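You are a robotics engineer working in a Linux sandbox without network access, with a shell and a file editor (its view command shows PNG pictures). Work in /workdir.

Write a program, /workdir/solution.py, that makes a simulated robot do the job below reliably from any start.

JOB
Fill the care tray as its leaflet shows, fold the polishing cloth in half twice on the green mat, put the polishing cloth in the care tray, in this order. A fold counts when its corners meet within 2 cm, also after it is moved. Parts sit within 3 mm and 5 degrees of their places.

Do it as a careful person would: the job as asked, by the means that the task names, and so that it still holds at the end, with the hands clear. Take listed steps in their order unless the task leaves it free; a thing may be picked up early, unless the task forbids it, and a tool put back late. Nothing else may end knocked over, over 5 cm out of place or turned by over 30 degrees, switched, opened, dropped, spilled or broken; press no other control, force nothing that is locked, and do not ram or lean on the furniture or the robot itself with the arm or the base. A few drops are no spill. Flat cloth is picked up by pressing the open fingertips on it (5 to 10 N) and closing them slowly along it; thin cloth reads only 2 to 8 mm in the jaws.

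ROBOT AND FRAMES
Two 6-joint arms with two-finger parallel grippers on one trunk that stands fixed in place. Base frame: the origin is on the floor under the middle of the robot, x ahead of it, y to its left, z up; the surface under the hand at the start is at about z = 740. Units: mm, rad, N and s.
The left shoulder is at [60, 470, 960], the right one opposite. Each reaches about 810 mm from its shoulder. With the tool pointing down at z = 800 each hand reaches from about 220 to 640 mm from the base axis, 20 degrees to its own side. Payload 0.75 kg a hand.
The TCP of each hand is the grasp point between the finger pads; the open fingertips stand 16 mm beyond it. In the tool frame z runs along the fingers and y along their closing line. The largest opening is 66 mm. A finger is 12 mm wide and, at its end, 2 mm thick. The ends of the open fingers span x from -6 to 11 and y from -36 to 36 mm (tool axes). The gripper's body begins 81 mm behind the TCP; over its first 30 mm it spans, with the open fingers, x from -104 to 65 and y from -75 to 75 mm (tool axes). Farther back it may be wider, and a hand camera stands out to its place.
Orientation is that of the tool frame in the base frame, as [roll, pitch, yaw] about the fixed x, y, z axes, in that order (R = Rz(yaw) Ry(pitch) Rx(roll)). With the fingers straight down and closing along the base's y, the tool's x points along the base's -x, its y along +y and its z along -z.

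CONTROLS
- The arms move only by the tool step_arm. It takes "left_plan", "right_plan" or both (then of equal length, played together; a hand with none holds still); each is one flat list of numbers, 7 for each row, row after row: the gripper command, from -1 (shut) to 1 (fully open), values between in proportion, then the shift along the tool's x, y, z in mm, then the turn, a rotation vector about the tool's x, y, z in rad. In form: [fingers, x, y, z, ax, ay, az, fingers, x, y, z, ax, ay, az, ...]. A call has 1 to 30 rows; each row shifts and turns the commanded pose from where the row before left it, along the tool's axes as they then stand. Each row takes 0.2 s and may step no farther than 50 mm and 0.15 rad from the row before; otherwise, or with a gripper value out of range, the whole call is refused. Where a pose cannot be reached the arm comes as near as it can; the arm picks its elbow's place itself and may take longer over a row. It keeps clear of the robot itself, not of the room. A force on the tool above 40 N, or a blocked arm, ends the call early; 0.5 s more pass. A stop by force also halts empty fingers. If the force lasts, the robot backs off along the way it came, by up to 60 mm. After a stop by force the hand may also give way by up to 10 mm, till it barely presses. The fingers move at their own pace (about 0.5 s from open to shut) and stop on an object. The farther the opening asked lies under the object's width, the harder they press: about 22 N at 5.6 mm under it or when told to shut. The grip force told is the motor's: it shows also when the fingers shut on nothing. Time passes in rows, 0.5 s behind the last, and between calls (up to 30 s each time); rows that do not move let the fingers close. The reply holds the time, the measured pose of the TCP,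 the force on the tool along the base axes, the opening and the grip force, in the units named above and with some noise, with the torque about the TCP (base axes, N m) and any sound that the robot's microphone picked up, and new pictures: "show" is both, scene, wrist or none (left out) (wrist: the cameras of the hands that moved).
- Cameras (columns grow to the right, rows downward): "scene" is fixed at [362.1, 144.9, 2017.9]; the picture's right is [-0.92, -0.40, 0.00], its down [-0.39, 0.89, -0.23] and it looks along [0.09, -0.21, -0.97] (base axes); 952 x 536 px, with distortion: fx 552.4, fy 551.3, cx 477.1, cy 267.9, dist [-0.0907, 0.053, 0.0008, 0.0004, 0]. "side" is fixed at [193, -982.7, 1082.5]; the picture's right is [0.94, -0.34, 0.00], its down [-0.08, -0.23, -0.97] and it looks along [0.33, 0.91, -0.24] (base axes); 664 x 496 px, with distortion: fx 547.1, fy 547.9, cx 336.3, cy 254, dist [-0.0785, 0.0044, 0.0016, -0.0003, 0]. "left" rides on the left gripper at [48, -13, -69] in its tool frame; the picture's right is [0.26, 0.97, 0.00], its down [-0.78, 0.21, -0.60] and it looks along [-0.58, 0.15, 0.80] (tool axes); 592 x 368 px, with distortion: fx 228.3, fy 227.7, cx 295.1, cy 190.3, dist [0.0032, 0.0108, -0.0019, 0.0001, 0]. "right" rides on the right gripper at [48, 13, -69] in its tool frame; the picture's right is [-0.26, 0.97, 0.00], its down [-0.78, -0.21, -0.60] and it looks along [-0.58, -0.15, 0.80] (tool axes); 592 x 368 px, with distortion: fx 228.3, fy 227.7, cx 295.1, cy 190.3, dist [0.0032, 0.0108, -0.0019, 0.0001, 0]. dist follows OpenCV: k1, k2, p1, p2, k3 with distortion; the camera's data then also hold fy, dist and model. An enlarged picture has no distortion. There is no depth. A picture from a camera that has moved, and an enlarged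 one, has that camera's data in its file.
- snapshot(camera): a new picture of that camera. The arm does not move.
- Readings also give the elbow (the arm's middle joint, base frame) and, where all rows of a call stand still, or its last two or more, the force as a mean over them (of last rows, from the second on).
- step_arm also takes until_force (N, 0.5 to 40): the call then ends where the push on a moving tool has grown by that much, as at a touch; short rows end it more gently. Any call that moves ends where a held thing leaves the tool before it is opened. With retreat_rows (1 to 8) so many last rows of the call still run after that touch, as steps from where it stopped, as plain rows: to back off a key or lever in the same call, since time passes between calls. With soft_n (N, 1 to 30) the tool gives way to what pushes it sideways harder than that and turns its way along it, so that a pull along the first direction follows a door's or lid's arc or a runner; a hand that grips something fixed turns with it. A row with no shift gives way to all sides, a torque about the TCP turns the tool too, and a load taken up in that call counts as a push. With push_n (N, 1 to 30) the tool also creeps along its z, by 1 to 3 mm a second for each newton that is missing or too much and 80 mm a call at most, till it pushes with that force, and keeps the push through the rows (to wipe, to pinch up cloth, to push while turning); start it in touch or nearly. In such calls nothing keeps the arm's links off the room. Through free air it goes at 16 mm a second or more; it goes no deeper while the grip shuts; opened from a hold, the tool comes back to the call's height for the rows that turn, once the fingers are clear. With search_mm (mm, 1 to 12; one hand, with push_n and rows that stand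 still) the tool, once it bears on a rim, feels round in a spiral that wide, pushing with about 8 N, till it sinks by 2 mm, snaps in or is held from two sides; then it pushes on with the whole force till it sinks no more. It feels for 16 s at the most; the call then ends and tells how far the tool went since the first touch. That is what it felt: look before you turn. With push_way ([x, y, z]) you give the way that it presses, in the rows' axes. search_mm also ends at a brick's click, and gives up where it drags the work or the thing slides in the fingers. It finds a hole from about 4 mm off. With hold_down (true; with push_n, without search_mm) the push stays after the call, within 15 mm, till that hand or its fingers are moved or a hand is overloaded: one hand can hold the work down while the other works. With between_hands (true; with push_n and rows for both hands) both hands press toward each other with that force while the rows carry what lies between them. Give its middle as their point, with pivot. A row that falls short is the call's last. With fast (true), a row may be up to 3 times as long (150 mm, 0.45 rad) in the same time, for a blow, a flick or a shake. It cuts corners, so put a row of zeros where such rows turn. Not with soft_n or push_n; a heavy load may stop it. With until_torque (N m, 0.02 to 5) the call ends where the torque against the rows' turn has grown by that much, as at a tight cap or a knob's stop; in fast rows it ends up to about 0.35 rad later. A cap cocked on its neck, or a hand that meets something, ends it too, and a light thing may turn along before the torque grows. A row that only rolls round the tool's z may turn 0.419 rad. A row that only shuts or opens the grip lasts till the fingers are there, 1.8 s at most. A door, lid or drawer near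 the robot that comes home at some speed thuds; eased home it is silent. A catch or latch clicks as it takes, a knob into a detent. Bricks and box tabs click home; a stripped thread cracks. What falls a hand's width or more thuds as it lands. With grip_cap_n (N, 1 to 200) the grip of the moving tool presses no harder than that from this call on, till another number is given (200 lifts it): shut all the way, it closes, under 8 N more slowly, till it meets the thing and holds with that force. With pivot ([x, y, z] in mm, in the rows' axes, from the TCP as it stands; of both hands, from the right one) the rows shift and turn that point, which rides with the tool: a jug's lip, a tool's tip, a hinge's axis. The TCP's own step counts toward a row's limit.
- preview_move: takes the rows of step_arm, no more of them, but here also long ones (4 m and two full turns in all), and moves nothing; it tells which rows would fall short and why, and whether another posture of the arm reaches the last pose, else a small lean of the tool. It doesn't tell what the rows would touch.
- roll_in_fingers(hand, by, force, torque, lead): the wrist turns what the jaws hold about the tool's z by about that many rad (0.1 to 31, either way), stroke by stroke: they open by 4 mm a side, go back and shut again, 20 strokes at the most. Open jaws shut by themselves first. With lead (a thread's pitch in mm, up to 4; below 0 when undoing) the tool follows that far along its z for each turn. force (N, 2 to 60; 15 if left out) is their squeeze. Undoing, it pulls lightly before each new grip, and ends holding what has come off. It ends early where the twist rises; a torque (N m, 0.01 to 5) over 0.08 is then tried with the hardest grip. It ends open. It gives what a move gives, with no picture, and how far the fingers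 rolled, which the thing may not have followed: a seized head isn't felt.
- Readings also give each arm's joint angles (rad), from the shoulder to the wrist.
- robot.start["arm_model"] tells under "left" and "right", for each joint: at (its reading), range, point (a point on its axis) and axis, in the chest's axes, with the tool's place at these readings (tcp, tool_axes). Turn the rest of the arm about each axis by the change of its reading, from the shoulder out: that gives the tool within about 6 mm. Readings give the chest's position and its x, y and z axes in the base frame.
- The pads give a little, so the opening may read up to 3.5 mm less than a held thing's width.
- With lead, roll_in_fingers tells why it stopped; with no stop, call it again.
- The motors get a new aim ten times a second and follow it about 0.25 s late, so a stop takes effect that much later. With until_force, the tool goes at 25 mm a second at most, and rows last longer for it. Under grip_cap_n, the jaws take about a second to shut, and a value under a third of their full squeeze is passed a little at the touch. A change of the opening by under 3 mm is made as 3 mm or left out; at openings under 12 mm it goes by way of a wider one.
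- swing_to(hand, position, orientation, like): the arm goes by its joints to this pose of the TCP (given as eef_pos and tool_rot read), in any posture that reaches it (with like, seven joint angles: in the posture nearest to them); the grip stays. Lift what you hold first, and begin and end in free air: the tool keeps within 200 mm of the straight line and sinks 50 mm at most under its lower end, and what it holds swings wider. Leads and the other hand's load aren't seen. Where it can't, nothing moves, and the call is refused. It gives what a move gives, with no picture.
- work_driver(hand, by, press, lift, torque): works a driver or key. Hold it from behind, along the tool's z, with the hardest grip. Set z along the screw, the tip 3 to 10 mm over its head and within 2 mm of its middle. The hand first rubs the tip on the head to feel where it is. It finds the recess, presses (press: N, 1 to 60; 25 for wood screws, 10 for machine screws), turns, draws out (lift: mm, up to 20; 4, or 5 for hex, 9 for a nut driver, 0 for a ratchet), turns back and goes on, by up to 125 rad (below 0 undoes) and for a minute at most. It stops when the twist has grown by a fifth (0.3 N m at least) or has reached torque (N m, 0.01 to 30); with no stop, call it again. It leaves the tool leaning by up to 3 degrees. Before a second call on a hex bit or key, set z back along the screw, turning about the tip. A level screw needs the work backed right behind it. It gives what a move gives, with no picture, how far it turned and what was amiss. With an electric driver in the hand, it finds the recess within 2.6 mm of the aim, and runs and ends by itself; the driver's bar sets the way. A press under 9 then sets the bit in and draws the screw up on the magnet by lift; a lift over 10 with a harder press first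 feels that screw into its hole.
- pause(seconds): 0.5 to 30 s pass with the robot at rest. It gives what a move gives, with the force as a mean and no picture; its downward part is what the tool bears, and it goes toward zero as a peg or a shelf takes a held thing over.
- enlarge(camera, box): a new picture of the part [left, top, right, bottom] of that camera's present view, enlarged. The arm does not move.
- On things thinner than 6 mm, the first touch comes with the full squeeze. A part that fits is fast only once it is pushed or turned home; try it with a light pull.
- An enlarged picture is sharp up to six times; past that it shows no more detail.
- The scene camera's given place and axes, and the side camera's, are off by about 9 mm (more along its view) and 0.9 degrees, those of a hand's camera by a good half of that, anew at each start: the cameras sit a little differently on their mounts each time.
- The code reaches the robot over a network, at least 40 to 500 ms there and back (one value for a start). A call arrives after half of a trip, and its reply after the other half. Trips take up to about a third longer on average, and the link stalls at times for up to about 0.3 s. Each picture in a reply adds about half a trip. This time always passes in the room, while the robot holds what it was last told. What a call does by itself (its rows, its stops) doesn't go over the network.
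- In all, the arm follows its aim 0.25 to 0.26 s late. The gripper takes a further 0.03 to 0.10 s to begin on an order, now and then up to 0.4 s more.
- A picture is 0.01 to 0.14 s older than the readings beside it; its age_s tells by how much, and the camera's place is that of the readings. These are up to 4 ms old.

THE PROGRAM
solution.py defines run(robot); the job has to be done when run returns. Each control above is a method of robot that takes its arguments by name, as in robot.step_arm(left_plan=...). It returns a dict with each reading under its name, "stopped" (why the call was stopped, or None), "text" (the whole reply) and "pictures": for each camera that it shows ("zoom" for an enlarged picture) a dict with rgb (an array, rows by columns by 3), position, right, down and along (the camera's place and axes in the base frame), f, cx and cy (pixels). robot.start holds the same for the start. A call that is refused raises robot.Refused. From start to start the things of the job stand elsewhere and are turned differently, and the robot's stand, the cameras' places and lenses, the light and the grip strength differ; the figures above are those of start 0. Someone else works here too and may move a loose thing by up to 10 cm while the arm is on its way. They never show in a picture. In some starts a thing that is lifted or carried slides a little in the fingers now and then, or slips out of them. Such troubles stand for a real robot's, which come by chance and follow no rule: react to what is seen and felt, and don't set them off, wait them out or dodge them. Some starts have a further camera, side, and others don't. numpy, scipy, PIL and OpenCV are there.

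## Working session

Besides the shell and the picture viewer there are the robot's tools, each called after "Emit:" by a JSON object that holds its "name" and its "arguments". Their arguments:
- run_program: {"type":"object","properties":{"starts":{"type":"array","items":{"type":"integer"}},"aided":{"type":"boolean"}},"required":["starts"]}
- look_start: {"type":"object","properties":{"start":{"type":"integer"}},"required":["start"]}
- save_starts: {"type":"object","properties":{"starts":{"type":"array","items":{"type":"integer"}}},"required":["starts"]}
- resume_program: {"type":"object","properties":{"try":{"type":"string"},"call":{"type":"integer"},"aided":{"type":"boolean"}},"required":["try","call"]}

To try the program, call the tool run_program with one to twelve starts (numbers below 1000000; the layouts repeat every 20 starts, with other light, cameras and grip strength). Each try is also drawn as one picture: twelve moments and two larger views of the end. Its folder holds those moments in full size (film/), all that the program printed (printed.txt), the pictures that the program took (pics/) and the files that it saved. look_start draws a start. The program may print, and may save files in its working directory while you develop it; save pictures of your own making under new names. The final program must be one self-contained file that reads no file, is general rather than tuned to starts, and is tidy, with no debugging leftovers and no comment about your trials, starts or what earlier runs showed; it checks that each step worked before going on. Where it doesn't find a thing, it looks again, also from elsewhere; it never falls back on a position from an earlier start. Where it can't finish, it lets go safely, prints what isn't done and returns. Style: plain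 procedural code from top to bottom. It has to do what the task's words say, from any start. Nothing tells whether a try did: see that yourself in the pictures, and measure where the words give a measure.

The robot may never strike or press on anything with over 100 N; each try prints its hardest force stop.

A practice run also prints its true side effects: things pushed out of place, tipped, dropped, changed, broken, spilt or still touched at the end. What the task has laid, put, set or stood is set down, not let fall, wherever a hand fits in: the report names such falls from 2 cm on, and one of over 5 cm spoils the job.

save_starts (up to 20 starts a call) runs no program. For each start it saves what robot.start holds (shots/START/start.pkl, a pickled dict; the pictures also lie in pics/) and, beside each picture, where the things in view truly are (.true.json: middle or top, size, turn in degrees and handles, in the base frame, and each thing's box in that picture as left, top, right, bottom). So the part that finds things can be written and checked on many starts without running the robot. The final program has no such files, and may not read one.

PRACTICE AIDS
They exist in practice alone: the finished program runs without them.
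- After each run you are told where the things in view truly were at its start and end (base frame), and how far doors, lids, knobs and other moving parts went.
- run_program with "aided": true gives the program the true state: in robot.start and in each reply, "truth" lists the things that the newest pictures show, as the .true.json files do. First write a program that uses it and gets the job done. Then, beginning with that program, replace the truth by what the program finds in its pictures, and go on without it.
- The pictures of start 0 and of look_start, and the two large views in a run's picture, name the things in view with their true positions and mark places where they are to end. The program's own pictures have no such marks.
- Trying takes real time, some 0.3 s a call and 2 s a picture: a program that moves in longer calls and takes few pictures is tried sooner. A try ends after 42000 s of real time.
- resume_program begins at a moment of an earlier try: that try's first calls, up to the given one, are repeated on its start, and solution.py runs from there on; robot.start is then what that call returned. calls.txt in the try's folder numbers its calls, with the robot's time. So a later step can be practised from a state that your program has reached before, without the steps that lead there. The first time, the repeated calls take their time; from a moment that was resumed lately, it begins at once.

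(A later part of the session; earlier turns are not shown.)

```bash
cd /workdir; cat s0_head.py s1_arm.py s7_run.py r1.py devhook.py build.sh
```

```text
"""Fill the care tray, fold the polishing cloth twice and lay it in the tray.

Lengths are in mm. A pose is a 4 x 4 matrix in the base frame. A hand's pose is that of its
tip frame: the tool's axes, with the origin midway between the two fingertips.
"""
import re
from types import SimpleNamespace

import cv2
import numpy as np
from scipy import ndimage
from scipy.spatial import cKDTree
from scipy.spatial.transform import Rotation

HANDS = ("left", "right")
SIDE = {"left": 1, "right": -1}
UP = np.array([0.0, 0.0, 1.0])
ANY_TURN = np.radians(np.arange(0, 360, 15))

# The robot.
TIP = np.array([3.8, 0.0, 16.0])            # the tip frame's origin, from the TCP
OPEN = 66.0
TRUNK_FRONT = 190.0                         # a wrist has to stay ahead of this
HAND_BODY = [((-30, 30), (-75, 75), (-97, -108)), ((38, 66), (-32, 32), (-76, -100)), ((-110, -30), (-40, 40), (-112, -123))]
MOVING_JOINTS = [0, 1, 3, 4, 5, 6]
FRICTION = np.radians([0.14, 0.05, 0.42, 0.18, 0.22, 0.18])     # how far a joint trails its aim,
LOAD_FRICTION = np.radians([0.0, 0.48, 0.0, 0.0, 0.0, 0.0])     # how much more for a lever of 300 mm,
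DROOP = np.radians([0.0, 0.62, 0.53, 0.4, 0.4, 0.0])            # and its sag for that lever

# The bench. Heights count from the bench top, places in the tray from the tray's middle.
BENCH_Z = 740.0
MAT_HALF, MAT_TOP, CLOTH_TOP = (175.0, 180.0), 2.0, 3.6
TRAY_HALF, TRAY_TOP, TRAY_FLOOR, TRAY_WALL = (165.0, 106.0), 30.0, 4.0, 6.0
INSERT_TOP, INSERT_END, HOLE_DEPTH = 22.0, -48.0, 16.0
BAY_MIDDLE = (56.0, 0.0)
CLEARANCE = 0.7
CLOTH_SIZE = 288.0
PINCH_INSET = 22.0                          # how far inside its side edges the flat cloth is pinched
PINCH_OPENINGS = (38.5, 41.0, 46.0)
LAYER = 0.7                                 # the thickness of a layer of cloth under a fingertip
SCOOP_DEPTHS = {2: 35.5, 4: 38.0}           # how far inside their edge so many layers are pinned for a scoop
SCOOP_OPENING = 52.0
NEAREST_CREASE = 322.0                      # the first crease lies at least that far ahead of the robot
FIRST_FOLD = [(10, 155, 0, 0), (0, 125, 10, 0), (-60, 75, 26, 0), (-110, 30, 32, 0), (-145, 12, 32, 0), (-145, 12, 32, 4), (-150, 130, 0, -10)]

# The parts, in the leaflet's order. Round ones are stacks of (colour, from height, to height,
# lower radius, upper radius); the sticks are boxes. "hole" is the place shown on the leaflet,
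# "width" what goes into that hole, and "grips" the heights at which the fingertips may hold.
PARTS = {
    "polish tin": dict(hole=(-121, 66), width=50, height=36, grips=(31,), stack=[
        ("green", 0, 26, 25, 25), ("grey", 26, 35, 25.5, 25.5), ("white", 35, 35.1, 25.5, 25.5)]),
    "wax brush": dict(hole=(-136, 4), width=24, height=82, grips=(34, 50), stack=[
        ("wood", 0, 30, 10.8, 12), ("wood", 30, 44, 12, 11), ("grey", 44, 56, 11, 11),
        ("black", 56, 76, 10, 13.3), ("black", 76, 82, 13.3, 10.5)]),
    "oil bottle": dict(hole=(-73, 20), width=32, height=88.4, grips=(42, 54), stack=[
        ("amber", 0, 3, 14.5, 16), ("amber", 3, 60, 16, 16), ("amber", 60, 72, 16, 9.5),
        ("white", 72, 87.4, 9.7, 9.7), ("white", 87.4, 88.4, 9.7, 8.7)]),
    "beech pen": dict(hole=(-69, -35), width=16, height=96, grips=(48, 74), stack=[
        ("labelled", 0, 62, 8, 8), ("beech", 62, 94.5, 8.5, 8.5), ("beech", 94.5, 96, 8.5, 7.6)]),
    "white pen": dict(hole=(-69, -80), width=16, height=96, grips=(48, 74), stack=[
        ("labelled", 0, 62, 8, 8), ("white", 62, 94.5, 8.5, 8.5), ("white", 94.5, 96, 8.5, 7.6)]),
    "beech stick": dict(hole=(-124, -36), box=(8, 12), width=24, height=60, grips=(40, 51), colour="beech"),
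    "white stick": dict(hole=(-124, -80), box=(8, 12), width=24, height=60, grips=(40, 51), colour="white"),
}
STAND = dict(box=(20, 60), height=22, colour="wood")

# Colours as (brightness, red over green, blue over green) in logs, against the mat, and their spread.
COLOURS = {
    "white": ((0.38, 0.24, 0.07), (0.2, 0.05, 0.06)), "beech": ((0.16, 0.56, -0.19), (0.26, 0.085, 0.08)),
    "amber": ((-0.25, 0.64, -0.25), (0.2, 0.11, 0.18)), "wood": ((0.1, 0.4, -0.17), (0.26, 0.045, 0.06)),
    "black": ((-0.36, 0.32, 0.05), (0.25, 0.05, 0.06)), "green": ((-0.28, -0.11, -0.05), (0.18, 0.1, 0.07)),
}

# Where the unknowns lie in the vector that the pictures refine.
MAT, TRAY, SCENE = slice(0, 4), slice(4, 7), slice(7, 13)
ARM = {"left": slice(13, 37), "right": slice(37, 61)}
UNKNOWNS = 61
SLACK_SPREAD = np.r_[[0.5] * 3, np.radians([0.12] * 3)]


class Stuck(Exception):
    """The job cannot go on."""


class Setback(Exception):
    """A step did not work: lift the hands, look again and repeat it."""


# ---------------------------------------------------------------- geometry

def turn(vector):
    return cv2.Rodrigues(np.asarray(vector, float))[0]


def turn_of(matrix):
    return Rotation.from_matrix(matrix).as_rotvec()


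def frame(place, axes=None):
    pose = np.eye(4)
    pose[:3, 3] = place
    if axes is not None:
        pose[:3, :3] = axes
    return pose


def carry(pose, points):
    return np.asarray(points, float) @ pose[:3, :3].T + pose[:3, 3]


def shifted(pose, shift):
    return frame(pose[:3, 3] + shift, pose[:3, :3])


def nudged(pose, twist):
    return frame(pose[:3, 3] + twist[:3], turn(twist[3:]) @ pose[:3, :3])


def difference(pose, start):
    return np.r_[pose[:3, 3] - start[:3, 3], turn_of(pose[:3, :3] @ start[:3, :3].T)]


def heading(angle):
    return np.array([np.cos(angle), np.sin(angle), 0.0])


def bearing(vector):
    return np.arctan2(vector[1], vector[0])


def wrap(angle, period=2 * np.pi):
    return (angle + period / 2) % period - period / 2


def unit(vectors):
    return vectors / (np.linalg.norm(vectors, axis=-1, keepdims=True) + 1e-12)


def squared_up(matrix):
    u, _, v = np.linalg.svd(matrix)
    return u @ v


def hand_axes(yaw, lean=0.0, side_lean=0.0):
    """Fingers down, the camera looking toward yaw; a lean swings the fingertips that way."""
    return turn(UP * yaw) @ turn([side_lean, 0, 0]) @ turn([0, -lean, 0]) @ np.diag([-1.0, 1.0, -1.0])


# ---------------------------------------------------------------- the arms

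def make_arm(start, hand):
    model = start["arm_model"][hand]
    chest = frame(start["chest position"], squared_up(np.array(start["chest axes"]).T))
    tool = chest @ frame(model["tcp"], squared_up(np.array(model["tool_axes"]).T))
    points = carry(chest, model["point"])[MOVING_JOINTS]
    return SimpleNamespace(
        at=np.array(model["at"])[MOVING_JOINTS], limits=np.array(model["range"])[MOVING_JOINTS],
        points=points, axes=unit(np.array(model["axis"])[MOVING_JOINTS] @ chest[:3, :3].T),
        tip=tool @ frame(TIP), shoulder=points[1], lead=np.zeros(6), gap=OPEN, lens=None, last_look=None,
        holds=None, held=None, load=0.0, trail=[], barred=[])


def chain(arm, joints):
    """The tip's pose at these joint angles, with each joint's point and axis."""
    pose, points, axes = np.eye(4), [], []
    for point, axis, angle in zip(arm.points, arm.axes, joints - arm.at):
        points.append(carry(pose, point))
        axes.append(pose[:3, :3] @ axis)
        rotation = turn(axis * angle)
        pose = pose @ frame(point - rotation @ point, rotation)
    return pose @ arm.tip, np.array(points), np.array(axes)


def joint_twists(pose, points, axes):
    return np.vstack([np.cross(axes, pose[:3, 3] - points).T, axes.T])


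def levers(pose, points, axes):
    """The lever of the weight about each joint, in units of 300 mm."""
    weights = np.array([points[4]] * 3 + [pose[:3, 3]] * 3)
    return (np.cross(weights - points, -UP) * axes).sum(1) / 300


def solve_joints(arm, goal, joints, true_pose=None):
    scale = np.array([1, 1, 1, 200, 200, 200.0])
    for _ in range(25):
        pose, points, axes = chain(arm, joints)
        error = difference(goal, true_pose(joints) if true_pose else pose) * scale
        if np.abs(error).max() < 0.01:
            break
        twists = joint_twists(pose, points, axes) * scale[:, None]
        step = np.linalg.solve(twists.T @ twists + 25 * np.eye(6), twists.T @ error)
        joints = joints + step * min(1, 0.4 / np.abs(step).max())
    return joints


def read_pose(w, hand):
    axes = Rotation.from_euler("xyz", w.reading[hand + "_tool_rot"]).as_matrix()
    return frame(w.reading[hand + "_eef_pos"], axes) @ frame(TIP)


def read_joints(w, hand):
    return solve_joints(w.arms[hand], read_pose(w, hand), np.array(w.reading[hand + "_joint angles"])[MOVING_JOINTS])


def true_pose(w, hand, joints=None):
    """Where the tip really is at these readings, by the errors that the pictures have shown."""
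    arm, errors = w.arms[hand], w.state[ARM[hand]]
    joints = read_joints(w, hand) if joints is None else joints
    bend = np.r_[0, errors[6:8], 0, errors[8], 0] * levers(*chain(arm, joints))
    pose = shifted(chain(arm, joints + errors[:6] + bend)[0], errors[9:12])
    return nudged(pose @ nudged(np.eye(4), errors[12:18]), errors[18:24])


def error_twists(w, hand, joints):
    """How the tip's true pose changes with each of that arm's errors."""
    pose, points, axes = chain(w.arms[hand], joints)
    twists = joint_twists(pose, points, axes)
    bends = (twists * levers(pose, points, axes))[:, [1, 2, 4]]
    return np.hstack([twists, bends, np.eye(6)[:, :3], np.kron(np.eye(2), pose[:3, :3]), np.eye(6)])


def reach_to_spare(w, hand, pose, twisted=False):
    """How far the arm is from being stretched out at this pose; -1 if its wrist could not take it.

    The forearm may roll by more than a right angle only if `twisted` allows it."""
    arm = w.arms[hand]
    if any(np.linalg.norm(difference(pose, barred) * [1, 1, 0, 250, 250, 250]) < 60 for barred in arm.barred):
        return -1
    upper, fore, tool = np.linalg.norm(np.diff(np.vstack([arm.points[[1, 2, 4]], arm.tip[:3, 3]]), axis=0), axis=1)
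    to_wrist = pose[:3, 3] - tool * pose[:3, 2] - arm.shoulder
    span, out = np.linalg.norm(to_wrist), heading(bearing(to_wrist))
    if not 190 < span < upper + fore or to_wrist @ out < 150 or to_wrist[0] + arm.shoulder[0] < TRUNK_FRONT:
        return -1
    slope = np.arcsin(to_wrist[2] / span) - np.arccos((span ** 2 + fore ** 2 - upper ** 2) / (2 * span * fore))
    forearm = out * np.cos(slope) + UP * np.sin(slope)
    hinge, bend = unit(np.cross(forearm, pose[:3, 2])), np.arccos(forearm @ pose[:3, 2])
    least_bend, least_hinge = (0.2, -0.9) if twisted else (0.3, 0)
    fits = least_bend < bend < 1.9 and hinge @ np.cross(UP, out) > least_hinge and hinge @ pose[:3, 1] > -0.88
    return upper + fore - span if fits else -1


def within_reach(w, hand, pose):
    return reach_to_spare(w, hand, pose) > 12


def call(w, control, **arguments):
    reply = getattr(w.robot, control)(**arguments)
    if "left_eef_pos" in reply:
        w.reading = reply
    return reply


def aim_of(arm, joints, lead):
    """The TCP pose to ask for so that the soft joints come to rest at these angles."""
    return chain(arm, joints + lead - DROOP * levers(*chain(arm, joints)))[0] @ frame(-TIP)


def friction(arm, joints):
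    return FRICTION + LOAD_FRICTION * np.abs(levers(*chain(arm, joints)))


def joints_for(w, hand, pose, near):
    return solve_joints(w.arms[hand], pose, near, lambda angles: true_pose(w, hand, angles))


def plan_rows(w, hand, poses, gaps, presses):
    """Rows that lead the tip through these true poses; for each, the joints' aim and their run one way.

    In free air each joint is aimed ahead by its friction. A pressing hand would only skid from that."""
    arm, joints, rows, states = w.arms[hand], read_joints(w, hand), [], []
    lead, run = arm.lead, np.zeros(6)
    aim = aim_of(arm, joints, lead)
    for pose, gap in zip(poses, gaps):
        following = joints_for(w, hand, pose, joints)
        change, band = following - joints, friction(arm, following)
        lead = lead if presses else np.clip(lead + 3 * change, -band, band)
        run = np.where(run * change < 0, change, run + change)
        step = np.linalg.inv(aim) @ aim_of(arm, following, lead)
        shift, rotation = step[:3, 3], turn_of(step[:3, :3])
        share = min(1, 49 / (np.linalg.norm(shift) + 1e-9), 0.148 / (np.linalg.norm(rotation) + 1e-9))
        rows += [float(value) for value in (2 * gap / OPEN - 1, *(shift * share), *(rotation * share))]
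        aim, joints = aim @ frame(shift * share, turn(rotation * share)), following
        states.append((joints + lead, run, float(gap)))
    return rows, states


def note_lead(w, hand, aimed, run):
    """A joint that has been running trails its aim by its friction; one that stuck, by what is read."""
    joints = read_joints(w, hand)
    band = friction(w.arms[hand], joints)
    stuck = np.clip(aimed - joints, -1.5 * band, 1.5 * band)
    w.arms[hand].lead = np.where(np.abs(run) > 0.7 * band + np.radians(0.3), np.sign(run) * band, stuck)


def check_grip(w, hand):
    arm = w.arms[hand]
    if w.reading[hand + "_finger_gap"] < 0.4 * arm.load:
        name, arm.holds, arm.load = arm.holds, None, 0.0
        if name:
            w.parts[name] = frame([*(true_pose(w, hand) @ arm.held)[:2, 3], bench_z(w)])
        raise Setback(f"the {name or 'cloth'} slipped out of the {hand} hand")


def play(w, tracks, gaps=None, **options):
    """Move through the poses of each hand's track, one a row. Returns whether a touch ended the move.

    A call that presses begins with a few still rows, in which the push builds up."""
    count, done, presses = len(next(iter(tracks.values()))), 0, "push_n" in options
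    gaps = {hand: np.broadcast_to((gaps or {}).get(hand, w.arms[hand].gap), count) for hand in tracks}
    while done < count:
        size = count - done if count - done <= 30 else min(30, (count - done + 1) // 2)
        rows = ([done] * 4 * presses + list(range(done, done + size)))[:30]
        plans = {hand: plan_rows(w, hand, [tracks[hand][k] for k in rows], gaps[hand][rows], presses) for hand in tracks}
        reply = call(w, "step_arm", show="none", **{hand + "_plan": plans[hand][0] for hand in plans}, **options)
        stopped, short = reply["stopped"], re.search(r"out of reach.*?row (\d+)", reply["text"])
        row = re.search(r"row (\d+)", stopped or "") or short
        if short: note('   !! short', len(w.robot.log), reply['text'][short.start():][:140])
        last = int(np.clip(int(row[1]) if row else len(rows), 1, len(rows))) - 1
        for hand, (_, states) in plans.items():
            aimed, run, w.arms[hand].gap = states[last]
            w.arms[hand].trail += tracks[hand][done:rows[last] + 1]
            note_lead(w, hand, aimed, run)
        for hand in tracks:
            check_grip(w, hand)
        if stopped and "left the tool" not in stopped and not presses:
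            if "until_force" in options:
                return True
            raise Setback(stopped)
        done = rows[last] + 1
        for hand in tracks if short and done == count else ():
            if np.linalg.norm((true_pose(w, hand) - tracks[hand][-1])[:3, 3]) > 15:
                w.arms[hand].barred.append(tracks[hand][-1])
                raise Setback(f"a pose was out of the {hand} hand's reach")
    return False


def glide(w, paths, stride=30.0, gaps=None, **options):
    """Go along straight pieces through each hand's list of poses, easing in and out."""
    paths = {hand: [true_pose(w, hand)] + list(poses) for hand, poses in paths.items()}
    steps = {hand: [difference(b, a) for a, b in zip(poses, poses[1:])] for hand, poses in paths.items()}
    lengths = np.max([[max(np.linalg.norm(step[:3]) / stride, np.linalg.norm(step[3:]) / 0.1, 1e-6) for step in own]
                      for own in steps.values()], axis=0)
    marks = np.r_[0, np.cumsum(lengths)]
    pace = np.ones(int(np.ceil(marks[-1])) + (2 if marks[-1] > 1.5 else 0))
    pace[[0, -1]] = 0.4
    along = np.cumsum(pace) / pace.sum() * marks[-1]
    pieces = np.clip(np.searchsorted(marks, along) - 1, 0, len(lengths) - 1)
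    tracks = {hand: [nudged(paths[hand][k], steps[hand][k] * (s - marks[k]) / lengths[k]) for k, s in zip(pieces, along)]
              for hand in paths}
    return play(w, tracks, gaps, **options)


def set_gap(w, gaps, **options):
    """Take each hand's fingers through its list of openings, one a row, while the arms stand still."""
    plans = {hand + "_plan": [float(value) for gap in series for value in (2 * gap / OPEN - 1, 0, 0, 0, 0, 0, 0)]
             for hand, series in gaps.items()}
    if call(w, "step_arm", show="none", **plans, **options)["stopped"]:
        call(w, "step_arm", show="none", **{name: plan[-7:] * 3 for name, plan in plans.items()})
    for hand, series in gaps.items():
        w.arms[hand].gap, w.arms[hand].load = float(series[-1]), 0.0


def park_pose(w, hand):
    return frame(w.arms[hand].shoulder + [200, 110 * SIDE[hand], 30], hand_axes(0.0))


# ---------------------------------------------------------------- the job

def persist(w, step, *arguments, tries=8):
    """Repeat a step after each setback, that often at the most."""
    for attempt in range(tries):
        try:
            for hand in HANDS if attempt else ():
                rise(w, hand, 130)
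            return step(w, *arguments)
        except Setback as setback:
            print(f"Trying again: {setback}.")
            note('SETBACK', setback, len(w.robot.log))
    raise Stuck(f"a step failed {tries} times")


def clear_hands(w):
    """Set down what a hand still holds, and take both hands away."""
    for hand in HANDS:
        name = w.arms[hand].holds
        if name:
            set_down(w, hand, standing_places(name, relay_spot(w, name)))
        park(w, hand)


def run(robot):
    w = begin(robot)
    steps = [("finding the mat and the tray", survey)]
    steps += [(f"putting the {name} in the tray", bring_to_tray, name) for name in PARTS]
    steps += [("checking the filled tray", check_tray),
              ("folding the cloth once", change_cloth, fold_first, "flat", "folded once"),
              ("folding it a second time", change_cloth, fold_second, "folded once", "folded twice"),
              ("squaring its corners", square_cloth),
              ("putting it in the tray", change_cloth, stow_cloth, "folded twice", "in the tray")]
    for index, (_, *step) in enumerate(steps):
        try:
            persist(w, *step)
        except (Stuck, robot.Refused) as trouble:
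            print(f"Stopped: {trouble}. Not done: {', '.join(step[0] for step in steps[index:])}.")
            try:
                persist(w, clear_hands, tries=3)
            except (Stuck, robot.Refused) as trouble:
                print(f"The hands could not be taken away: {trouble}.")
            return
    print("The parts and the folded cloth are in the tray.")

_begin, _persist = begin, persist
def begin(robot):
    w = _begin(robot); m = _truth(robot.start).get('green mat_top'); w.true_mat = m['top'] if m else None; w.step_no = 0
    return w
def persist(w, step, *arguments, **kw):
    _persist(w, step, *arguments, **kw); w.step_no += 1; _save(w, f'step{w.step_no}')


# ================================================================ development only
import pickle as _pickle, time as _time, traceback as _tb
np.set_printoptions(precision=2, suppress=True, linewidth=170)
import builtins as _b
def note(*a): _b.print(*a, file=open('notes.txt', 'a'))
class _Logger:
    def __init__(s, robot):
        s._r = robot; s.start = robot.start; s.Refused = robot.Refused; s.log = [('start', {}, s._pack(robot.start))]
    def _pack(s, r):
        d = dict(r); d['pictures'] = {}
        for c, p in (r.get('pictures') or {}).items():
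            p = dict(p); p['png'] = cv2.imencode('.png', p.pop('rgb')[:, :, ::-1], [cv2.IMWRITE_PNG_COMPRESSION, 1])[1]; d['pictures'][c] = p
        return d
    def __getattr__(s, name):
        def f(**kw):
            r = getattr(s._r, name)(**kw)
            if r.get('stopped') and 'as was asked' not in r['stopped']: note('   !!', len(s.log), r['stopped'][:110])
            s.log.append((name, kw, s._pack(r))); return r
        return f
def _truth(r): return {t['name'].replace('touch up ', '').replace('filler ', '') + ('_top' if 'top' in t else ''): t for t in r.get('truth', [])}
_run = run
def run(robot):
    if getattr(robot, 'replaying', False) is True: return _run(robot)
    lg = _Logger(robot); t = _time.process_time()
    try: _run(lg)
    except Exception: _tb.print_exc()
    finally:
        _pickle.dump(lg.log, open('log.pkl', 'wb')); print('cpu', round(_time.process_time() - t, 1))
def _save(w, name):
    d = dict(vars(w)); n = len(w.robot.log) - 1 + getattr(w, 'calls0', 0); d.pop('robot'); d.pop('reading'); d['calls0'] = n
    _pickle.dump(d, open(f'ckpt_{name}.pkl', 'wb')); note('checkpoint', name, 'after call', n)
def _load(robot, run, name):
    import glob
    w = SimpleNamespace(**_pickle.load(open(glob.glob(f'/workdir/runs/{run}/ckpt_{name}.pkl')[0], 'rb')))
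    w.robot, w.reading = robot, robot.start
    for a in w.arms.values(): vars(a).setdefault('holds', None); vars(a).setdefault('held', None); vars(a).setdefault('load', 0.0); vars(a).setdefault('barred', []); vars(a).setdefault('trail', [])
    vars(w).setdefault('casts', {}); vars(w).setdefault('misses', [])
    return w
def _snap(w, cam='scene', around=None):
    if around is None: return call(w, 'snapshot', camera=cam)
    v = make_view(w.sidepic, cam) if cam == 'side' else w.lenses[cam]
    v.pose = v.told
    px = project(v, around); size = np.array(v.rgb.shape[1::-1]); half = size / 2 * np.clip((np.ptp(px, axis=0) / size).max(), 1 / 6, 0.9)
    mid = np.clip((px.min(0) + px.max(0)) / 2, half, size - half)
    return call(w, 'enlarge', camera=cam, box=[float(x) for x in np.r_[mid - half, mid + half]])
def _state(w, hands=HANDS):
    return ' '.join(f"{h[0]}: p{true_pose(w, h)[:3, 3].round(1)} F{np.array(w.reading[h + '_force'])} gap {w.reading[h + '_finger_gap']} {w.reading[h + '_finger_force']}" for h in hands)
def _mine(w, r, p):
    m = _truth(r).get('green mat_top'); w.true_mat = m['top'] if m else w.true_mat
    return carry(mat_pose(w), np.array(p, float) - w.true_mat + [0, 0, 2])
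def _corners(w, tag=''):
    r = _snap(w, 'scene', carry(mat_pose(w), oblong((0, -100, 0), (200, 330), 2)[:, 0])); c = _truth(r).get('polishing cloth')
    if c is None: note(tag, 'cloth not seen'); return None
    C = _mine(w, r, c['own_corners']); w.hull = _mine(w, r, c['corners']); note(tag, C.round().astype(int).tolist(), 'hull', w.hull[:, :2].round().astype(int).tolist(), c['top_z'], c['lies_open']); return C
def _side(w):
    if w.sidepic is not None: _snap(w, 'side', carry(mat_pose(w), oblong((0, -100, 50), (200, 200), 2)[:, 0]))

def _last_truth(w):
    for _, _, r in w.robot.log[::-1]:
        if r.get('pictures'): return r
def _judge(w, tag, snap=False):
    if 'truth' not in w.robot.start: return
    if snap: _snap(w, 'scene', carry(mat_pose(w), oblong((0, 0, 0), (200, 220), 2)[:, 0]))
    r = _last_truth(w); c = _truth(r).get('polishing cloth')
    if c is None: note(tag, 'cloth not seen'); return
    C = _mine(w, r, c['own_corners']); d = lambda a, b: (C[a] - C[b]).round().astype(int).tolist(); n = lambda a, b: round(float(np.linalg.norm(C[a] - C[b])))
    if tag == 'FOLD1': note(tag, 'gaps', n(0, 3), n(1, 2), d(0, 3), d(1, 2), 'top', c['top_z'])
    else: note(tag, 'worst', max(n(a, b) for a in range(4) for b in range(a)), 'from FR: NR', d(1, 2), 'NL', d(0, 2), 'FL', d(3, 2), 'top', c['top_z'])
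    if tag == 'BAY': note('   hull in bay', (carry(np.linalg.inv(tray_pose(w)), _mine(w, r, c['corners']))[:, :2] - BAY_MIDDLE).round().tolist())
def _hang(w):
    if 'truth' not in w.robot.start: return
    r = _snap(w, 'scene', carry(mat_pose(w), oblong((0, 0, 80), (200, 220), 2)[:, 0])); c = _truth(r).get('polishing cloth')
    if c is None: return
    C = _mine(w, r, c['own_corners']); note('   HANG near, far', [round(true_pose(w, h)[2, 3] - C[k, 2]) for h, k in (('left', 0), ('left', 3), ('right', 1), ('right', 2))])
def _fake(w):
    w.seated = list(PARTS); w.parts = {n: hole_pose(w, n) for n in PARTS}
    for _, _, r in w.robot.log:
        m = _truth(r).get('green mat_top')
        if m: w.true_mat = m['top']

def _film(w, hand):
    if not getattr(w, 'film', False): return
    p = true_pose(w, hand)[:3, 3]; note('   film', _state(w, [hand]))
    _snap(w, 'side', np.array([p + (x, y, z) for x in (-110, 110) for y in (-60, 60) for z in (min(-90, 730 - p[2]), 50)])); _snap(w, hand); _judge(w, '   now')
def _sidepic(w):
    import json
    d = json.load(open('/workdir/runs/033_start12/pics/000_side.json')); L = _pickle.load(open('/workdir/runs/033_start12/log.pkl', 'rb'))
    p = dict(L[0][2]['pictures']['side']); p['rgb'] = cv2.imdecode(p['png'], 1); w.sidepic = p; w.film = True

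def _start_no():
    import os
    return int(os.getcwd().split('start')[-1].split('_')[0])
def _own(w):
    r = _snap(w, 'scene', carry(mat_pose(w), oblong((-60, 0, 0), (140, 200), 2)[:, 0])); c = _truth(r).get('polishing cloth')
    return _mine(w, r, c['own_corners'])

def _close0(w, hand):
    if getattr(w, 'close', False): look(w, hand, carry(true_pose(w, hand), [(x, y, 0) for x in (-25, 25) for y in (-45, 45)]))

_PEEKS = []
def _peek(w, hand, edge, inward, v):
    _PEEKS.append((edge, inward, v.pose, v.focal, v.centre, v.rgb, v.hidden, w.casts[hand])); _pickle.dump(_PEEKS, open('peeks.pkl', 'wb'))
def _shot(w, hand):
    look(w, hand, carry(true_pose(w, hand), [(x, y, z) for x in (-25, 25) for y in (-70, 70) for z in (-10, 40)]))
def _limit(w):
    T = _truth(w.robot.start); m = w.true_mat; lim = 99
    for n, t in T.items():
        if n in PARTS and t['centre'][0] < m[0] + 25 + max(0, 467 - m[0]) - 30 + t['size'][0] / 2: lim = min(lim, t['centre'][1] - t['size'][0] / 2 - 5 - (m[1] + 150))
    w.pull_limit = lim; note('pull limit', lim)

_RIDGES = []
def _ridge(w, hand):
    v = look(w, hand, carry(true_pose(w, hand), [(x, y, 0) for x in (-10, 35) for y in (-30, 30)]))
    _RIDGES.append((hand, true_pose(w, hand), v.pose, v.focal, v.centre, cv2.imencode('.png', v.rgb)[1], np.packbits(v.hidden), w.casts[hand])); _pickle.dump(_RIDGES, open('ridges.pkl', 'wb'))

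_CORN = []
def _keep_corner(w, v, corner, tag):
    r = _last_truth(w); c = _truth(r).get('polishing cloth') if r else None
    C = carry(np.linalg.inv(corner), _mine(w, r, c['own_corners'])) if c else None
    _CORN.append(dict(tag=tag, kind='y90', corner=corner, pose=v.pose, focal=v.focal, centre=v.centre, png=cv2.imencode('.png', v.rgb)[1], hidden=np.packbits(v.hidden), cast=w.casts[v.name], C=C))
    _pickle.dump(_CORN, open('corn.pkl', 'wb'))
    if c: note('   corner', C[:, :2].round().astype(int).tolist())

if '_close' not in globals(): _close = _close0
#!/bin/bash
cd /workdir; cat s[0-8]_*.py "$@" devhook.py > solution.py; python3 -m py_compile solution.py
```

```bash
cd /workdir; cat s2_eye.py s3_survey.py
```

```text
# ---------------------------------------------------------------- cameras

def make_view(picture, name):
    """A picture with its lens, in log colours. Its pose has the axes right, down and along."""
    axes = squared_up(np.array([picture["right"], picture["down"], picture["along"]]).T)
    rgb = np.ascontiguousarray(picture["rgb"][:, :, :3])
    log = np.log(cv2.GaussianBlur(rgb.astype(np.float32), (0, 0), 0.7) + 12)
    red, green, blue = np.moveaxis(log, -1, 0)
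    return SimpleNamespace(
        name=name, told=frame(picture["position"], axes), pose=None, joints=None,
        focal=np.array([picture["f"], picture.get("fy", picture["f"])]), centre=np.array([picture["cx"], picture["cy"]]),
        dist=np.array(picture.get("dist", np.zeros(5)), float), rgb=rgb, hidden=np.zeros(rgb.shape[:2], bool),
        log=log, likeness={}, tint=np.stack([0.6 * green, red - green, blue - green], -1))


def project(view, points):
    local = (np.asarray(points, float) - view.pose[:3, 3]) @ view.pose[:3, :3]
    x, y = np.moveaxis(local[..., :2] / np.maximum(local[..., 2:], 1e-3), -1, 0)
    k1, k2, p1, p2, k3 = view.dist
    r = np.minimum(x * x + y * y, 4)
    stretch = 1 + r * (k1 + r * (k2 + r * k3))
    bent = [x * stretch + 2 * p1 * x * y + p2 * (r + 2 * x * x), y * stretch + 2 * p2 * x * y + p1 * (r + 2 * y * y)]
    return np.stack(bent, -1) * view.focal + view.centre


def sample(image, pixels):
    """The image's values at these pixels; NaN outside it."""
    flat = np.clip(pixels, -9, 9999).astype(np.float32).reshape(-1, 2)
    padded = np.resize(flat, (len(flat) // 1000 + 1, 1000, 2))
    values = cv2.remap(image.astype(np.float32, copy=False), padded, None, cv2.INTER_LINEAR,
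                       borderMode=cv2.BORDER_CONSTANT, borderValue=(np.nan,) * 4)
    return values.reshape((-1,) + image.shape[2:])[:len(flat)].reshape(pixels.shape[:-1] + image.shape[2:])


def hide(view, points, margin=2):
    """Mark the pixels that a convex body with these corners covers."""
    local = (points - view.pose[:3, 3]) @ view.pose[:3, :3]
    near, far = points[local[:, 2] < 5], points[local[:, 2] >= 5]
    if len(far) < 3:
        return
    share = (local[local[:, 2] >= 5, 2] - 5)[:, None] / (local[local[:, 2] >= 5, 2][:, None] - local[local[:, 2] < 5, 2])
    cut = (far[:, None] + share[..., None] * (near - far[:, None])).reshape(-1, 3)
    outline = cv2.convexHull(np.clip(project(view, np.vstack([far, cut])), -2e4, 2e4).round().astype(np.int32))
    mask = cv2.fillConvexPoly(np.zeros(view.hidden.shape, np.uint8), outline, 1)
    view.hidden |= cv2.dilate(mask, np.ones((2 * margin + 1,) * 2, np.uint8)) > 0


def finger_blocks(gap):
    """The corners of the convex pieces of both fingers, in the tip frame."""
    levels = [(0, -5, 5, 0, 2), (-43, -22, 15, 4.5, 23), (-52, -26, 21, 5, 27), (-64, -30, 24, 6, 27), (-97, -25, 15, 8, 27)]
    rings = [np.array([(x, gap / 2 + y, z) for x in level[:2] for y in level[2:]]) for z, *level in levels]
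    return [np.vstack(pair) * [1, side, 1] for side in (1, -1) for pair in zip(rings, rings[1:])]


def place_view(w, view):
    if view.name == "scene":
        view.pose = nudged(view.told, w.state[SCENE])
    else:
        view.pose = true_pose(w, view.name, view.joints) @ w.arms[view.name].lens


def loosen(w, hand, kept):
    """Keep only this share of the arm's passing error, which the model of its joints leaves out."""
    slack = np.arange(UNKNOWNS)[ARM[hand]][18:]
    w.state[slack] *= kept
    w.spread[slack] *= kept
    w.spread[:, slack] *= kept
    w.spread[slack, slack] += (1 - kept ** 2) * SLACK_SPREAD ** 2


def look(w, name, around=None):
    """A new picture from that camera; enlarged on the points `around`, if given."""
    if around is None:
        view = make_view(call(w, "snapshot", camera=name)["pictures"][name], name)
    else:
        whole = w.lenses[name]
        whole.joints = None
        place_view(w, whole)
        pixels, size = project(whole, around), np.array(whole.rgb.shape[1::-1])
        half = size / 2 * np.clip((np.ptp(pixels, axis=0) / size).max(), 1 / 6, 0.9)
        middle = np.clip((pixels.min(0) + pixels.max(0)) / 2, half, size - half)
        box = [float(value) for value in np.r_[middle - half, middle + half]]
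        view = make_view(call(w, "enlarge", camera=name, box=box)["pictures"]["zoom"], name)
    if name == "scene":
        place_view(w, view)
        return view
    arm, view.joints = w.arms[name], read_joints(w, name)
    pose = chain(arm, view.joints)[0]
    if arm.last_look is not None:
        travel = difference(pose, arm.last_look)
        loosen(w, name, np.exp(-np.linalg.norm(travel[:3]) / 150 - np.linalg.norm(travel[3:]) - 0.01))
    arm.last_look = pose
    place_view(w, view)
    for block in finger_blocks(w.reading[name + "_finger_gap"]):
        hide(view, carry(view.pose @ np.linalg.inv(arm.lens), block), int(2 + view.focal[0] / 200))
    return view


# ---------------------------------------------------------------- edges
# An outline is an array of rows: a point on an edge, the way along the edge, the way inward.

def straight(start, end, inward, count):
    start, end = np.array(start, float), np.array(end, float)
    points = start + (end - start) * ((np.arange(count) + 1) / (count + 1))[:, None]
    return np.stack(np.broadcast_arrays(points, unit(end - start), np.array(inward, float)), 1)


def oblong(middle, half, count):
    corners = np.array(middle, float) + np.array([(1, 1, 0), (-1, 1, 0), (-1, -1, 0), (1, -1, 0)]) * [*half, 0]
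    return np.vstack([straight(a, b, np.cross(UP, unit(b - a)), count) for a, b in zip(corners, np.roll(corners, -1, 0))])


def ring(middle, radius, count):
    outward = np.array([heading(angle) for angle in np.arange(count) * 2 * np.pi / count])
    return np.stack([middle + radius * outward, np.cross(UP, outward), -outward], 1)


def carry_outline(pose, outline):
    return outline @ pose[:3, :3].T + np.array([1, 0, 0])[:, None] * pose[:3, 3]


def find_edges(view, shade, outline, reach, least):
    """Search across an outline for the largest rise of `shade` toward its inside.

    A shade of several channels is searched for the largest change. Returns the pixels found,
    the normals there, and which rows were found and which could be seen at all."""
    points = outline[:, 0]
    pixels = project(view, points)
    along = unit(project(view, points + 0.1 * outline[:, 1]) - pixels)
    normals = along[:, ::-1] * [-1, 1]
    normals *= np.sign(((project(view, points + 0.1 * outline[:, 2]) - pixels) * normals).sum(1))[:, None]
    width = 4 + int(min(reach, 16) / 4)
    offsets = np.arange(-int(2 * reach) - width, int(2 * reach) + width + 1) / 2
    line = pixels[:, None] + offsets[:, None] * normals[:, None]
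    masked = np.where(view.hidden.reshape(view.hidden.shape + (1,) * (shade.ndim - 2)), np.float32(np.nan), shade)
    profile = sum(sample(masked, line + k * along[:, None]) for k in (-1, 0, 1)) / 3
    taps = np.arange(-width, width + 1)
    kernel = taps * np.exp(-2.0 * (taps / width) ** 2)
    rise = np.lib.stride_tricks.sliding_window_view(profile, len(kernel), axis=1) @ (kernel / kernel[taps > 0].sum())
    rise = np.nan_to_num(np.linalg.norm(rise, axis=2) if rise.ndim == 3 else rise, nan=-9)
    rows, best = np.arange(len(points)), np.clip(rise.argmax(1), 1, rise.shape[1] - 2)
    before, peak, after = (rise[rows, best + k] for k in (-1, 0, 1))
    visible = (rise[:, rise.shape[1] // 2] > -9) & ((points - view.pose[:3, 3]) @ view.pose[:3, 2] > 20)
    found = (peak > least) & (peak >= np.maximum(before, after)) & (np.minimum(before, after) > -9)
    across = offsets[best + width] + 0.25 * (before - after) / np.minimum(before - 2 * peak + after, -1e-9) * found
    return pixels + across[:, None] * normals, normals, found, visible


def edge_slopes(view, points, normals):
    """How many pixels an edge moves across itself for each mm that its point moves."""
    pixels = project(view, points)
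    return np.stack([((project(view, points + 0.1 * axis) - pixels) * normals).sum(1) for axis in np.eye(3)], 1) * 10


def twist_slopes(slopes, points, origin):
    return np.hstack([slopes, np.cross(points - origin, slopes)])


def robust_step(slopes, misses, scale, stiffness, offset):
    """One Gauss-Newton step that gives little weight to large misses, and the new stiffness."""
    weights = 1 / (1 + (misses / scale) ** 2) ** 2 / max(scale, 0.8) ** 2
    stiffer = stiffness + slopes.T @ (slopes * weights[:, None])
    return np.linalg.solve(stiffer, slopes.T @ (weights * misses) - stiffness @ offset), stiffer


def reaches(first):
    """Search widths in pixels, shrinking from the first one."""
    return [first * 0.6 ** k for k in range(12) if first * 0.6 ** k > 3] + [3, 2]


# ---------------------------------------------------------------- calibration on mat and tray

def bench_z(w):
    return w.state[2]


def mat_pose(w):
    return frame(w.state[:3], turn(UP * w.state[3]))


def tray_pose(w):
    return frame([*w.state[4:6], bench_z(w)], turn(UP * w.state[6]))


def hole_pose(w, name):
    """The pose of that part when it sits in its hole."""
    return tray_pose(w) @ frame((*PARTS[name]["hole"], INSERT_TOP - HOLE_DEPTH))


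def hole_outline(name):
    part = PARTS[name]
    middle = np.array([*part["hole"], INSERT_TOP])
    if "box" in part:
        return oblong(middle, np.add(part["box"], CLEARANCE), 6)
    return ring(middle, part["width"] / 2 + CLEARANCE, 12 + round(part["width"] / 2))


def rim_outline(eye):
    """Where the tray's red walls end, for a camera at `eye` in the tray's frame."""
    foot, top = (oblong(UP * height, TRAY_HALF, 30) for height in (0, TRAY_TOP))
    inner = oblong(UP * TRAY_TOP, np.subtract(TRAY_HALF, TRAY_WALL), 30) * [[1], [1], [-1]]
    facing = ((eye - top[:, 0]) * top[:, 2]).sum(1) < 0
    return np.vstack([foot[facing], inner[facing], top[~facing]])


def landmark_edges(w, view, kind, reach):
    """The found edges of the mat, the tray's rim or its empty holes: points, pixels, normals, number in sight."""
    red, green, blue = np.moveaxis(view.log, -1, 0)
    if kind == "mat":
        outline = carry_outline(mat_pose(w), oblong(UP * MAT_TOP, MAT_HALF, 60))
        outline = outline[unit(view.pose[:3, 3] - outline[:, 0])[:, 2] > 0.42]
        shade = np.where(red - blue > 0.25, np.float32(np.nan), green - 0.3 * red - 0.7 * blue)
    elif kind == "rim":
        outline = carry_outline(tray_pose(w), rim_outline(carry(np.linalg.inv(tray_pose(w)), view.pose[:3, 3])))
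        shade = red - green
    else:
        outline = carry_outline(tray_pose(w), np.vstack([hole_outline(name) for name in PARTS if name not in w.seated]))
        shade = -(red + green) / 2
    pixels, normals, found, visible = find_edges(view, shade, outline, reach, 0.05)
    return outline[found, 0], pixels[found], normals[found], visible.sum()


def calibrate(w, view, kinds, reach, blur=1.0):
    """Refine the unknowns on a picture that is sharp to `blur` pixels. Keeps them as they were if its edges do not fit."""
    before, stiffness = w.state.copy(), np.linalg.inv(w.spread)
    for width in blur * np.array(reaches(reach / blur)):
        edges = [landmark_edges(w, view, kind, width) for kind in kinds]
        local = [carry(np.linalg.inv(mat_pose(w) if kind == "mat" else tray_pose(w)), found[0])
                 for kind, found in zip(kinds, edges)]
        for scale in (width, width / 2, width / 3):
            rows, misses = [], []
            for kind, own, (_, pixels, normals, _) in zip(kinds, local, edges):
                pose = mat_pose(w) if kind == "mat" else tray_pose(w)
                points = carry(pose, own)
                slopes, row = edge_slopes(view, points, normals), np.zeros((len(points), UNKNOWNS))
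                row[:, [0, 1, 2, 3] if kind == "mat" else [4, 5, 2, 6]] = \
                    twist_slopes(slopes, points, pose[:3, 3])[:, [0, 1, 2, 5]]
                if view.name == "scene":
                    row[:, SCENE] = -twist_slopes(slopes, points, view.pose[:3, 3])
                else:
                    tip = (view.pose @ np.linalg.inv(w.arms[view.name].lens))[:3, 3]
                    row[:, ARM[view.name]] = -twist_slopes(slopes, points, tip) @ error_twists(w, view.name, view.joints)
                rows.append(row)
                misses.append(((pixels - project(view, points)) * normals).sum(1))
            misses = np.concatenate(misses)
            step, stiffer = robust_step(np.vstack(rows), misses, scale, stiffness, w.state - before)
            w.state = w.state + step
            place_view(w, view)
    good, visible = (np.abs(misses) < 0.9 * blur).sum(), sum(found[3] for found in edges)
    if good < 12 or good < 0.5 * visible:
        w.state = before
        place_view(w, view)
        return False
    w.spread = np.linalg.inv(stiffer)
    w.parts.update({name: hole_pose(w, name) for name in w.seated})
    return True


def find_lens(w, hand):
    """Find where the hand's camera sits from the open fingertips, seen against a bright ground."""
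    arm, outline = w.arms[hand], []
    for side in (1, -1):
        y = w.reading[hand + "_finger_gap"] / 2
        outline += [straight((5, y * side, 0), (-5, y * side, 0), (0, 0.3 * side, -1), 14),
                    straight((5, (y + 1.8) * side, 0), (7.6, (y + 7.6) * side, -13), (-1, 0, 0), 14),
                    straight((-5, y * side, 0), (-9.8, (y + 1.4) * side, -13), (0, side, 0), 14)]
    outline, told = np.vstack(outline), arm.lens
    view = look(w, hand, carry(true_pose(w, hand), [(x, y, 0) for x in (-28, 28) for y in (-58, 58)]))
    view.hidden[:] = False
    view.pose = told
    shade = np.exp(view.log[..., 0]) / -255
    shifts = np.mgrid[-21:22:1.5, -21:22:1.5, -21:22:1.5].reshape(3, -1).T
    inward = unit(np.cross(outline[:, 0] - told[:3, 3], outline[:, 1]))
    inward *= 1.2 * np.sign((inward * outline[:, 2]).sum(1))[:, None]
    contrast = np.nan_to_num(sample(shade, project(view, outline[:, 0] + inward - shifts[:, None]))
                             - sample(shade, project(view, outline[:, 0] - inward - shifts[:, None])))
    view.pose = shifted(told, shifts[np.minimum(contrast, 0.3).sum(1).argmax()])
    stiffness = np.diag(1 / np.r_[[7.0] * 3, np.radians([0.35] * 3)] ** 2)
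    for width in reaches(9):
        pixels, normals, found, _ = find_edges(view, shade, outline, width, 0.08)
        points, pixels, normals = outline[found, 0], pixels[found], normals[found]
        for scale in (width, width / 2):
            misses = ((pixels - project(view, points)) * normals).sum(1)
            slopes = -twist_slopes(edge_slopes(view, points, normals), points, view.pose[:3, 3])
            view.pose = nudged(view.pose, robust_step(slopes, misses, scale, stiffness, difference(view.pose, told))[0])
    if (np.abs(misses) < 1).sum() < 0.7 * len(outline):
        return False
    arm.lens = view.pose
    return True


# ---------------------------------------------------------------- finding the bench

def begin(robot):
    """Everything that the program knows: the arms, the cameras, and the unknowns with their spread."""
    start = robot.start
    w = SimpleNamespace(robot=robot, reading=start, arms={hand: make_arm(start, hand) for hand in HANDS},
                        lenses={name: make_view(start["pictures"][name], name) for name in ("scene",) + HANDS},
                        state=np.zeros(UNKNOWNS), seated=[], parts={}, casts={}, misses=[])
    arm_spread = np.r_[np.radians([1.2, 1.0, 1.0, 2.0, 2.0, 2.0, 0.4, 0.4, 0.4]), [1.5] * 6, np.radians([0.5] * 3), SLACK_SPREAD]
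    w.spread = np.diag(np.r_[40, 40, 2, 0.1, 40, 40, 0.1, [8] * 3, np.radians([0.8] * 3), arm_spread, arm_spread] ** 2)
    w.state[2] = BENCH_Z
    for hand in HANDS:
        w.arms[hand].lens = np.linalg.inv(read_pose(w, hand)) @ w.lenses[hand].told
    return w


def ground_grid(middle, half, step, height):
    """Points of a level grid: rows run along x, columns along y."""
    xs, ys = (np.arange(-half[k], half[k] + step / 2, step) + middle[k] for k in (0, 1))
    return np.stack(np.broadcast_arrays(xs[:, None], ys[None], float(height)), -1)


def colours_at(view, points):
    """Log colours at these points; NaN where they are hidden or out of the picture."""
    return sample(np.where(view.hidden[..., None], np.float32(np.nan), view.log), project(view, points))


def against_mat(w, view, points):
    """The log red, green and blue at these points, balanced so that the mat would be grey."""
    return np.moveaxis(colours_at(view, points) - w.casts[view.name][[1, 0, 2]] * [1, 0, 1], -1, 0)


def is_cloth(w, view, points):
    red, green, blue = against_mat(w, view, points)
    return (green - blue > 0.38) & (np.abs(red - green - 0.31) < 0.2)


def largest_patch(mask):
    labels, count = ndimage.label(mask)
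    return labels == 1 + np.bincount(labels.ravel())[1:].argmax() if count else mask


def find_mat(w, view):
    grid = ground_grid((500, 0), (400, 700), 4, bench_z(w))
    colours = colours_at(view, grid)
    red, green, blue = np.moveaxis(ndimage.uniform_filter(np.nan_to_num(colours), (3, 3, 1)), -1, 0)
    patch = 2 * green - red - blue > 0.17
    patch = largest_patch(ndimage.binary_opening(ndimage.binary_closing(patch, iterations=2), iterations=5))
    if patch.sum() * 16 < 2.8 * np.prod(MAT_HALF):
        return False
    middle, _, angle = cv2.minAreaRect(grid[patch][:, :2].astype(np.float32))
    w.state[[0, 1, 3]] = *middle, wrap(np.radians(angle), np.pi / 2)
    found = calibrate(w, view, ["mat"], 8)
    learn_cast(w, view)
    return found


def find_tray(w, view):
    """Match the tray's red rim, tan insert and white bay."""
    step, best = 4, (0, None, None)
    grid = ground_grid((480, -250), (450, 650), step, bench_z(w) + INSERT_TOP)
    red, green, blue = np.nan_to_num(against_mat(w, view, grid))
    seen = np.stack([red - green > 0.4, (red - blue > 0.32) & (red - green < 0.43) & (green - blue < 0.4),
                     (np.abs(red - blue - 0.1) < 0.16) & (green > np.median(green[green > 0]) + 0.5)], -1).astype(np.float32)
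    local = ground_grid((0, 0), (200, 200), step, 0)
    for yaw in np.radians(np.arange(-180, 180, 5)):
        x, y, _ = np.moveaxis(local @ turn(UP * yaw), -1, 0)
        inset = np.minimum(TRAY_HALF[0] - np.abs(x), TRAY_HALF[1] - np.abs(y))
        zones = np.stack([(inset > -3) & (inset < 9), (inset > 9) & (x < -50), (inset > 14) & (x > -40)], -1)
        match = cv2.matchTemplate(seen, (zones / zones.sum((0, 1))).astype(np.float32), cv2.TM_CCORR)
        if match.max() > best[0]:
            best = match.max(), np.add(np.unravel_index(match.argmax(), match.shape), len(local) // 2), yaw
    if best[0] < 1.7:
        return False
    before = w.state.copy(), w.spread.copy()
    w.state[4:7] = *grid[tuple(best[1])][:2], best[2]
    w.spread[TRAY], w.spread[:, TRAY] = 0, 0
    if follow_tray(w, 8.0):
        return True
    w.state, w.spread = before
    return False


def follow_tray(w, doubt=3.0):
    """Fit the tray's rim in an enlarged picture, allowing for a shift of about that many mm."""
    w.spread[TRAY, TRAY] += np.diag([doubt, doubt, doubt / 130]) ** 2
    view = look(w, "scene", carry(tray_pose(w), oblong(UP * TRAY_TOP, np.add(TRAY_HALF, 25), 2)[:, 0]))
    return calibrate(w, view, ["rim"], (doubt + 3) * pixels_per_mm(view, tray_pose(w)[:3, 3]), 2.8)


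def track_tray(w):
    """Make sure of the tray where it was, or else find it anew."""
    before = w.state[4:6].copy()
    followed = follow_tray(w)
    return followed and np.linalg.norm(w.state[4:6] - before) < 2.5 or find_tray(w, look(w, "scene")) or followed


def go_high(w, hand, goal, height=170.0, stride=40.0):
    """Go to a pose by way of free air above the things on the bench."""
    here, level = true_pose(w, hand), bench_z(w) + height
    path = [shifted(pose, UP * (level - pose[2, 3])) for pose in (here, goal) if pose[2, 3] < level - 5]
    return glide(w, {hand: path + [goal]}, stride)


def calibrate_arm(w, hand):
    """Look at the fingertips over the cloth, then at the mat and tray from several postures."""
    side, arm = SIDE[hand], w.arms[hand]

    def over_mat(x, y, height, yaw, lean, side_lean=0):
        axes = hand_axes(*np.radians([-side * yaw, lean, side * side_lean]))
        return frame(carry(mat_pose(w), (x, side * y, height)), axes)

    for x, y, lean in [(-80, 40, 12), (-60, 60, 22), (-110, 20, 25), (-90, 80, 30), (-100, 0, 35)]:
        if within_reach(w, hand, over_mat(x, y, 90, 35, lean)):
            go_high(w, hand, over_mat(x, y, 90, 35, lean))
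            if find_lens(w, hand):
                break
    else:
        raise Stuck(f"the {hand} fingertips could not be made out")
    postures = [(-170, 90, 150, 0, 0), (-140, 40, 110, 50, 15), (-170, 110, 210, -20, 10, 10), (-110, 200, 150, 80, 0),
                (-190, 260, 170, 25, -5, -10), (-60, 300, 160, 120, -5), (-40, 200, 170, 35, 22), (-200, 330, 150, 55, 8),
                (-150, 230, 150, -15, 0), (-10, 330, 190, 75, 5, -15)]
    fitted = 0
    for posture in postures:
        if within_reach(w, hand, over_mat(*posture)):
            go_high(w, hand, over_mat(*posture), 140)
            kinds = ["mat", "holes"] if hand == "right" and fitted >= 2 else ["mat"]
            view = look(w, hand)
            fitted += calibrate(w, view, kinds, [36, 14, 8, 5][min(fitted, 3)])
            if fitted == 2:
                learn_cast(w, view)
    if fitted < 4:
        raise Stuck(f"the {hand} camera could not make out the mat")


def survey(w):
    glide(w, {hand: [park_pose(w, hand)] for hand in HANDS}, 45, {hand: OPEN for hand in HANDS})
    for finder, thing in ((find_mat, "green mat"), (find_tray, "care tray")):
        for attempt in range(4):
            if finder(w, look(w, "scene")):
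                break
            aside = np.array([-40.0, 40.0, 20.0]) * (attempt + 1)
            glide(w, {hand: [shifted(park_pose(w, hand), aside * [1, SIDE[hand], 1])] for hand in HANDS})
        else:
            raise Stuck(f"the {thing} was not found")
    for hand in HANDS:
        calibrate_arm(w, hand)
        go_high(w, hand, park_pose(w, hand))
```

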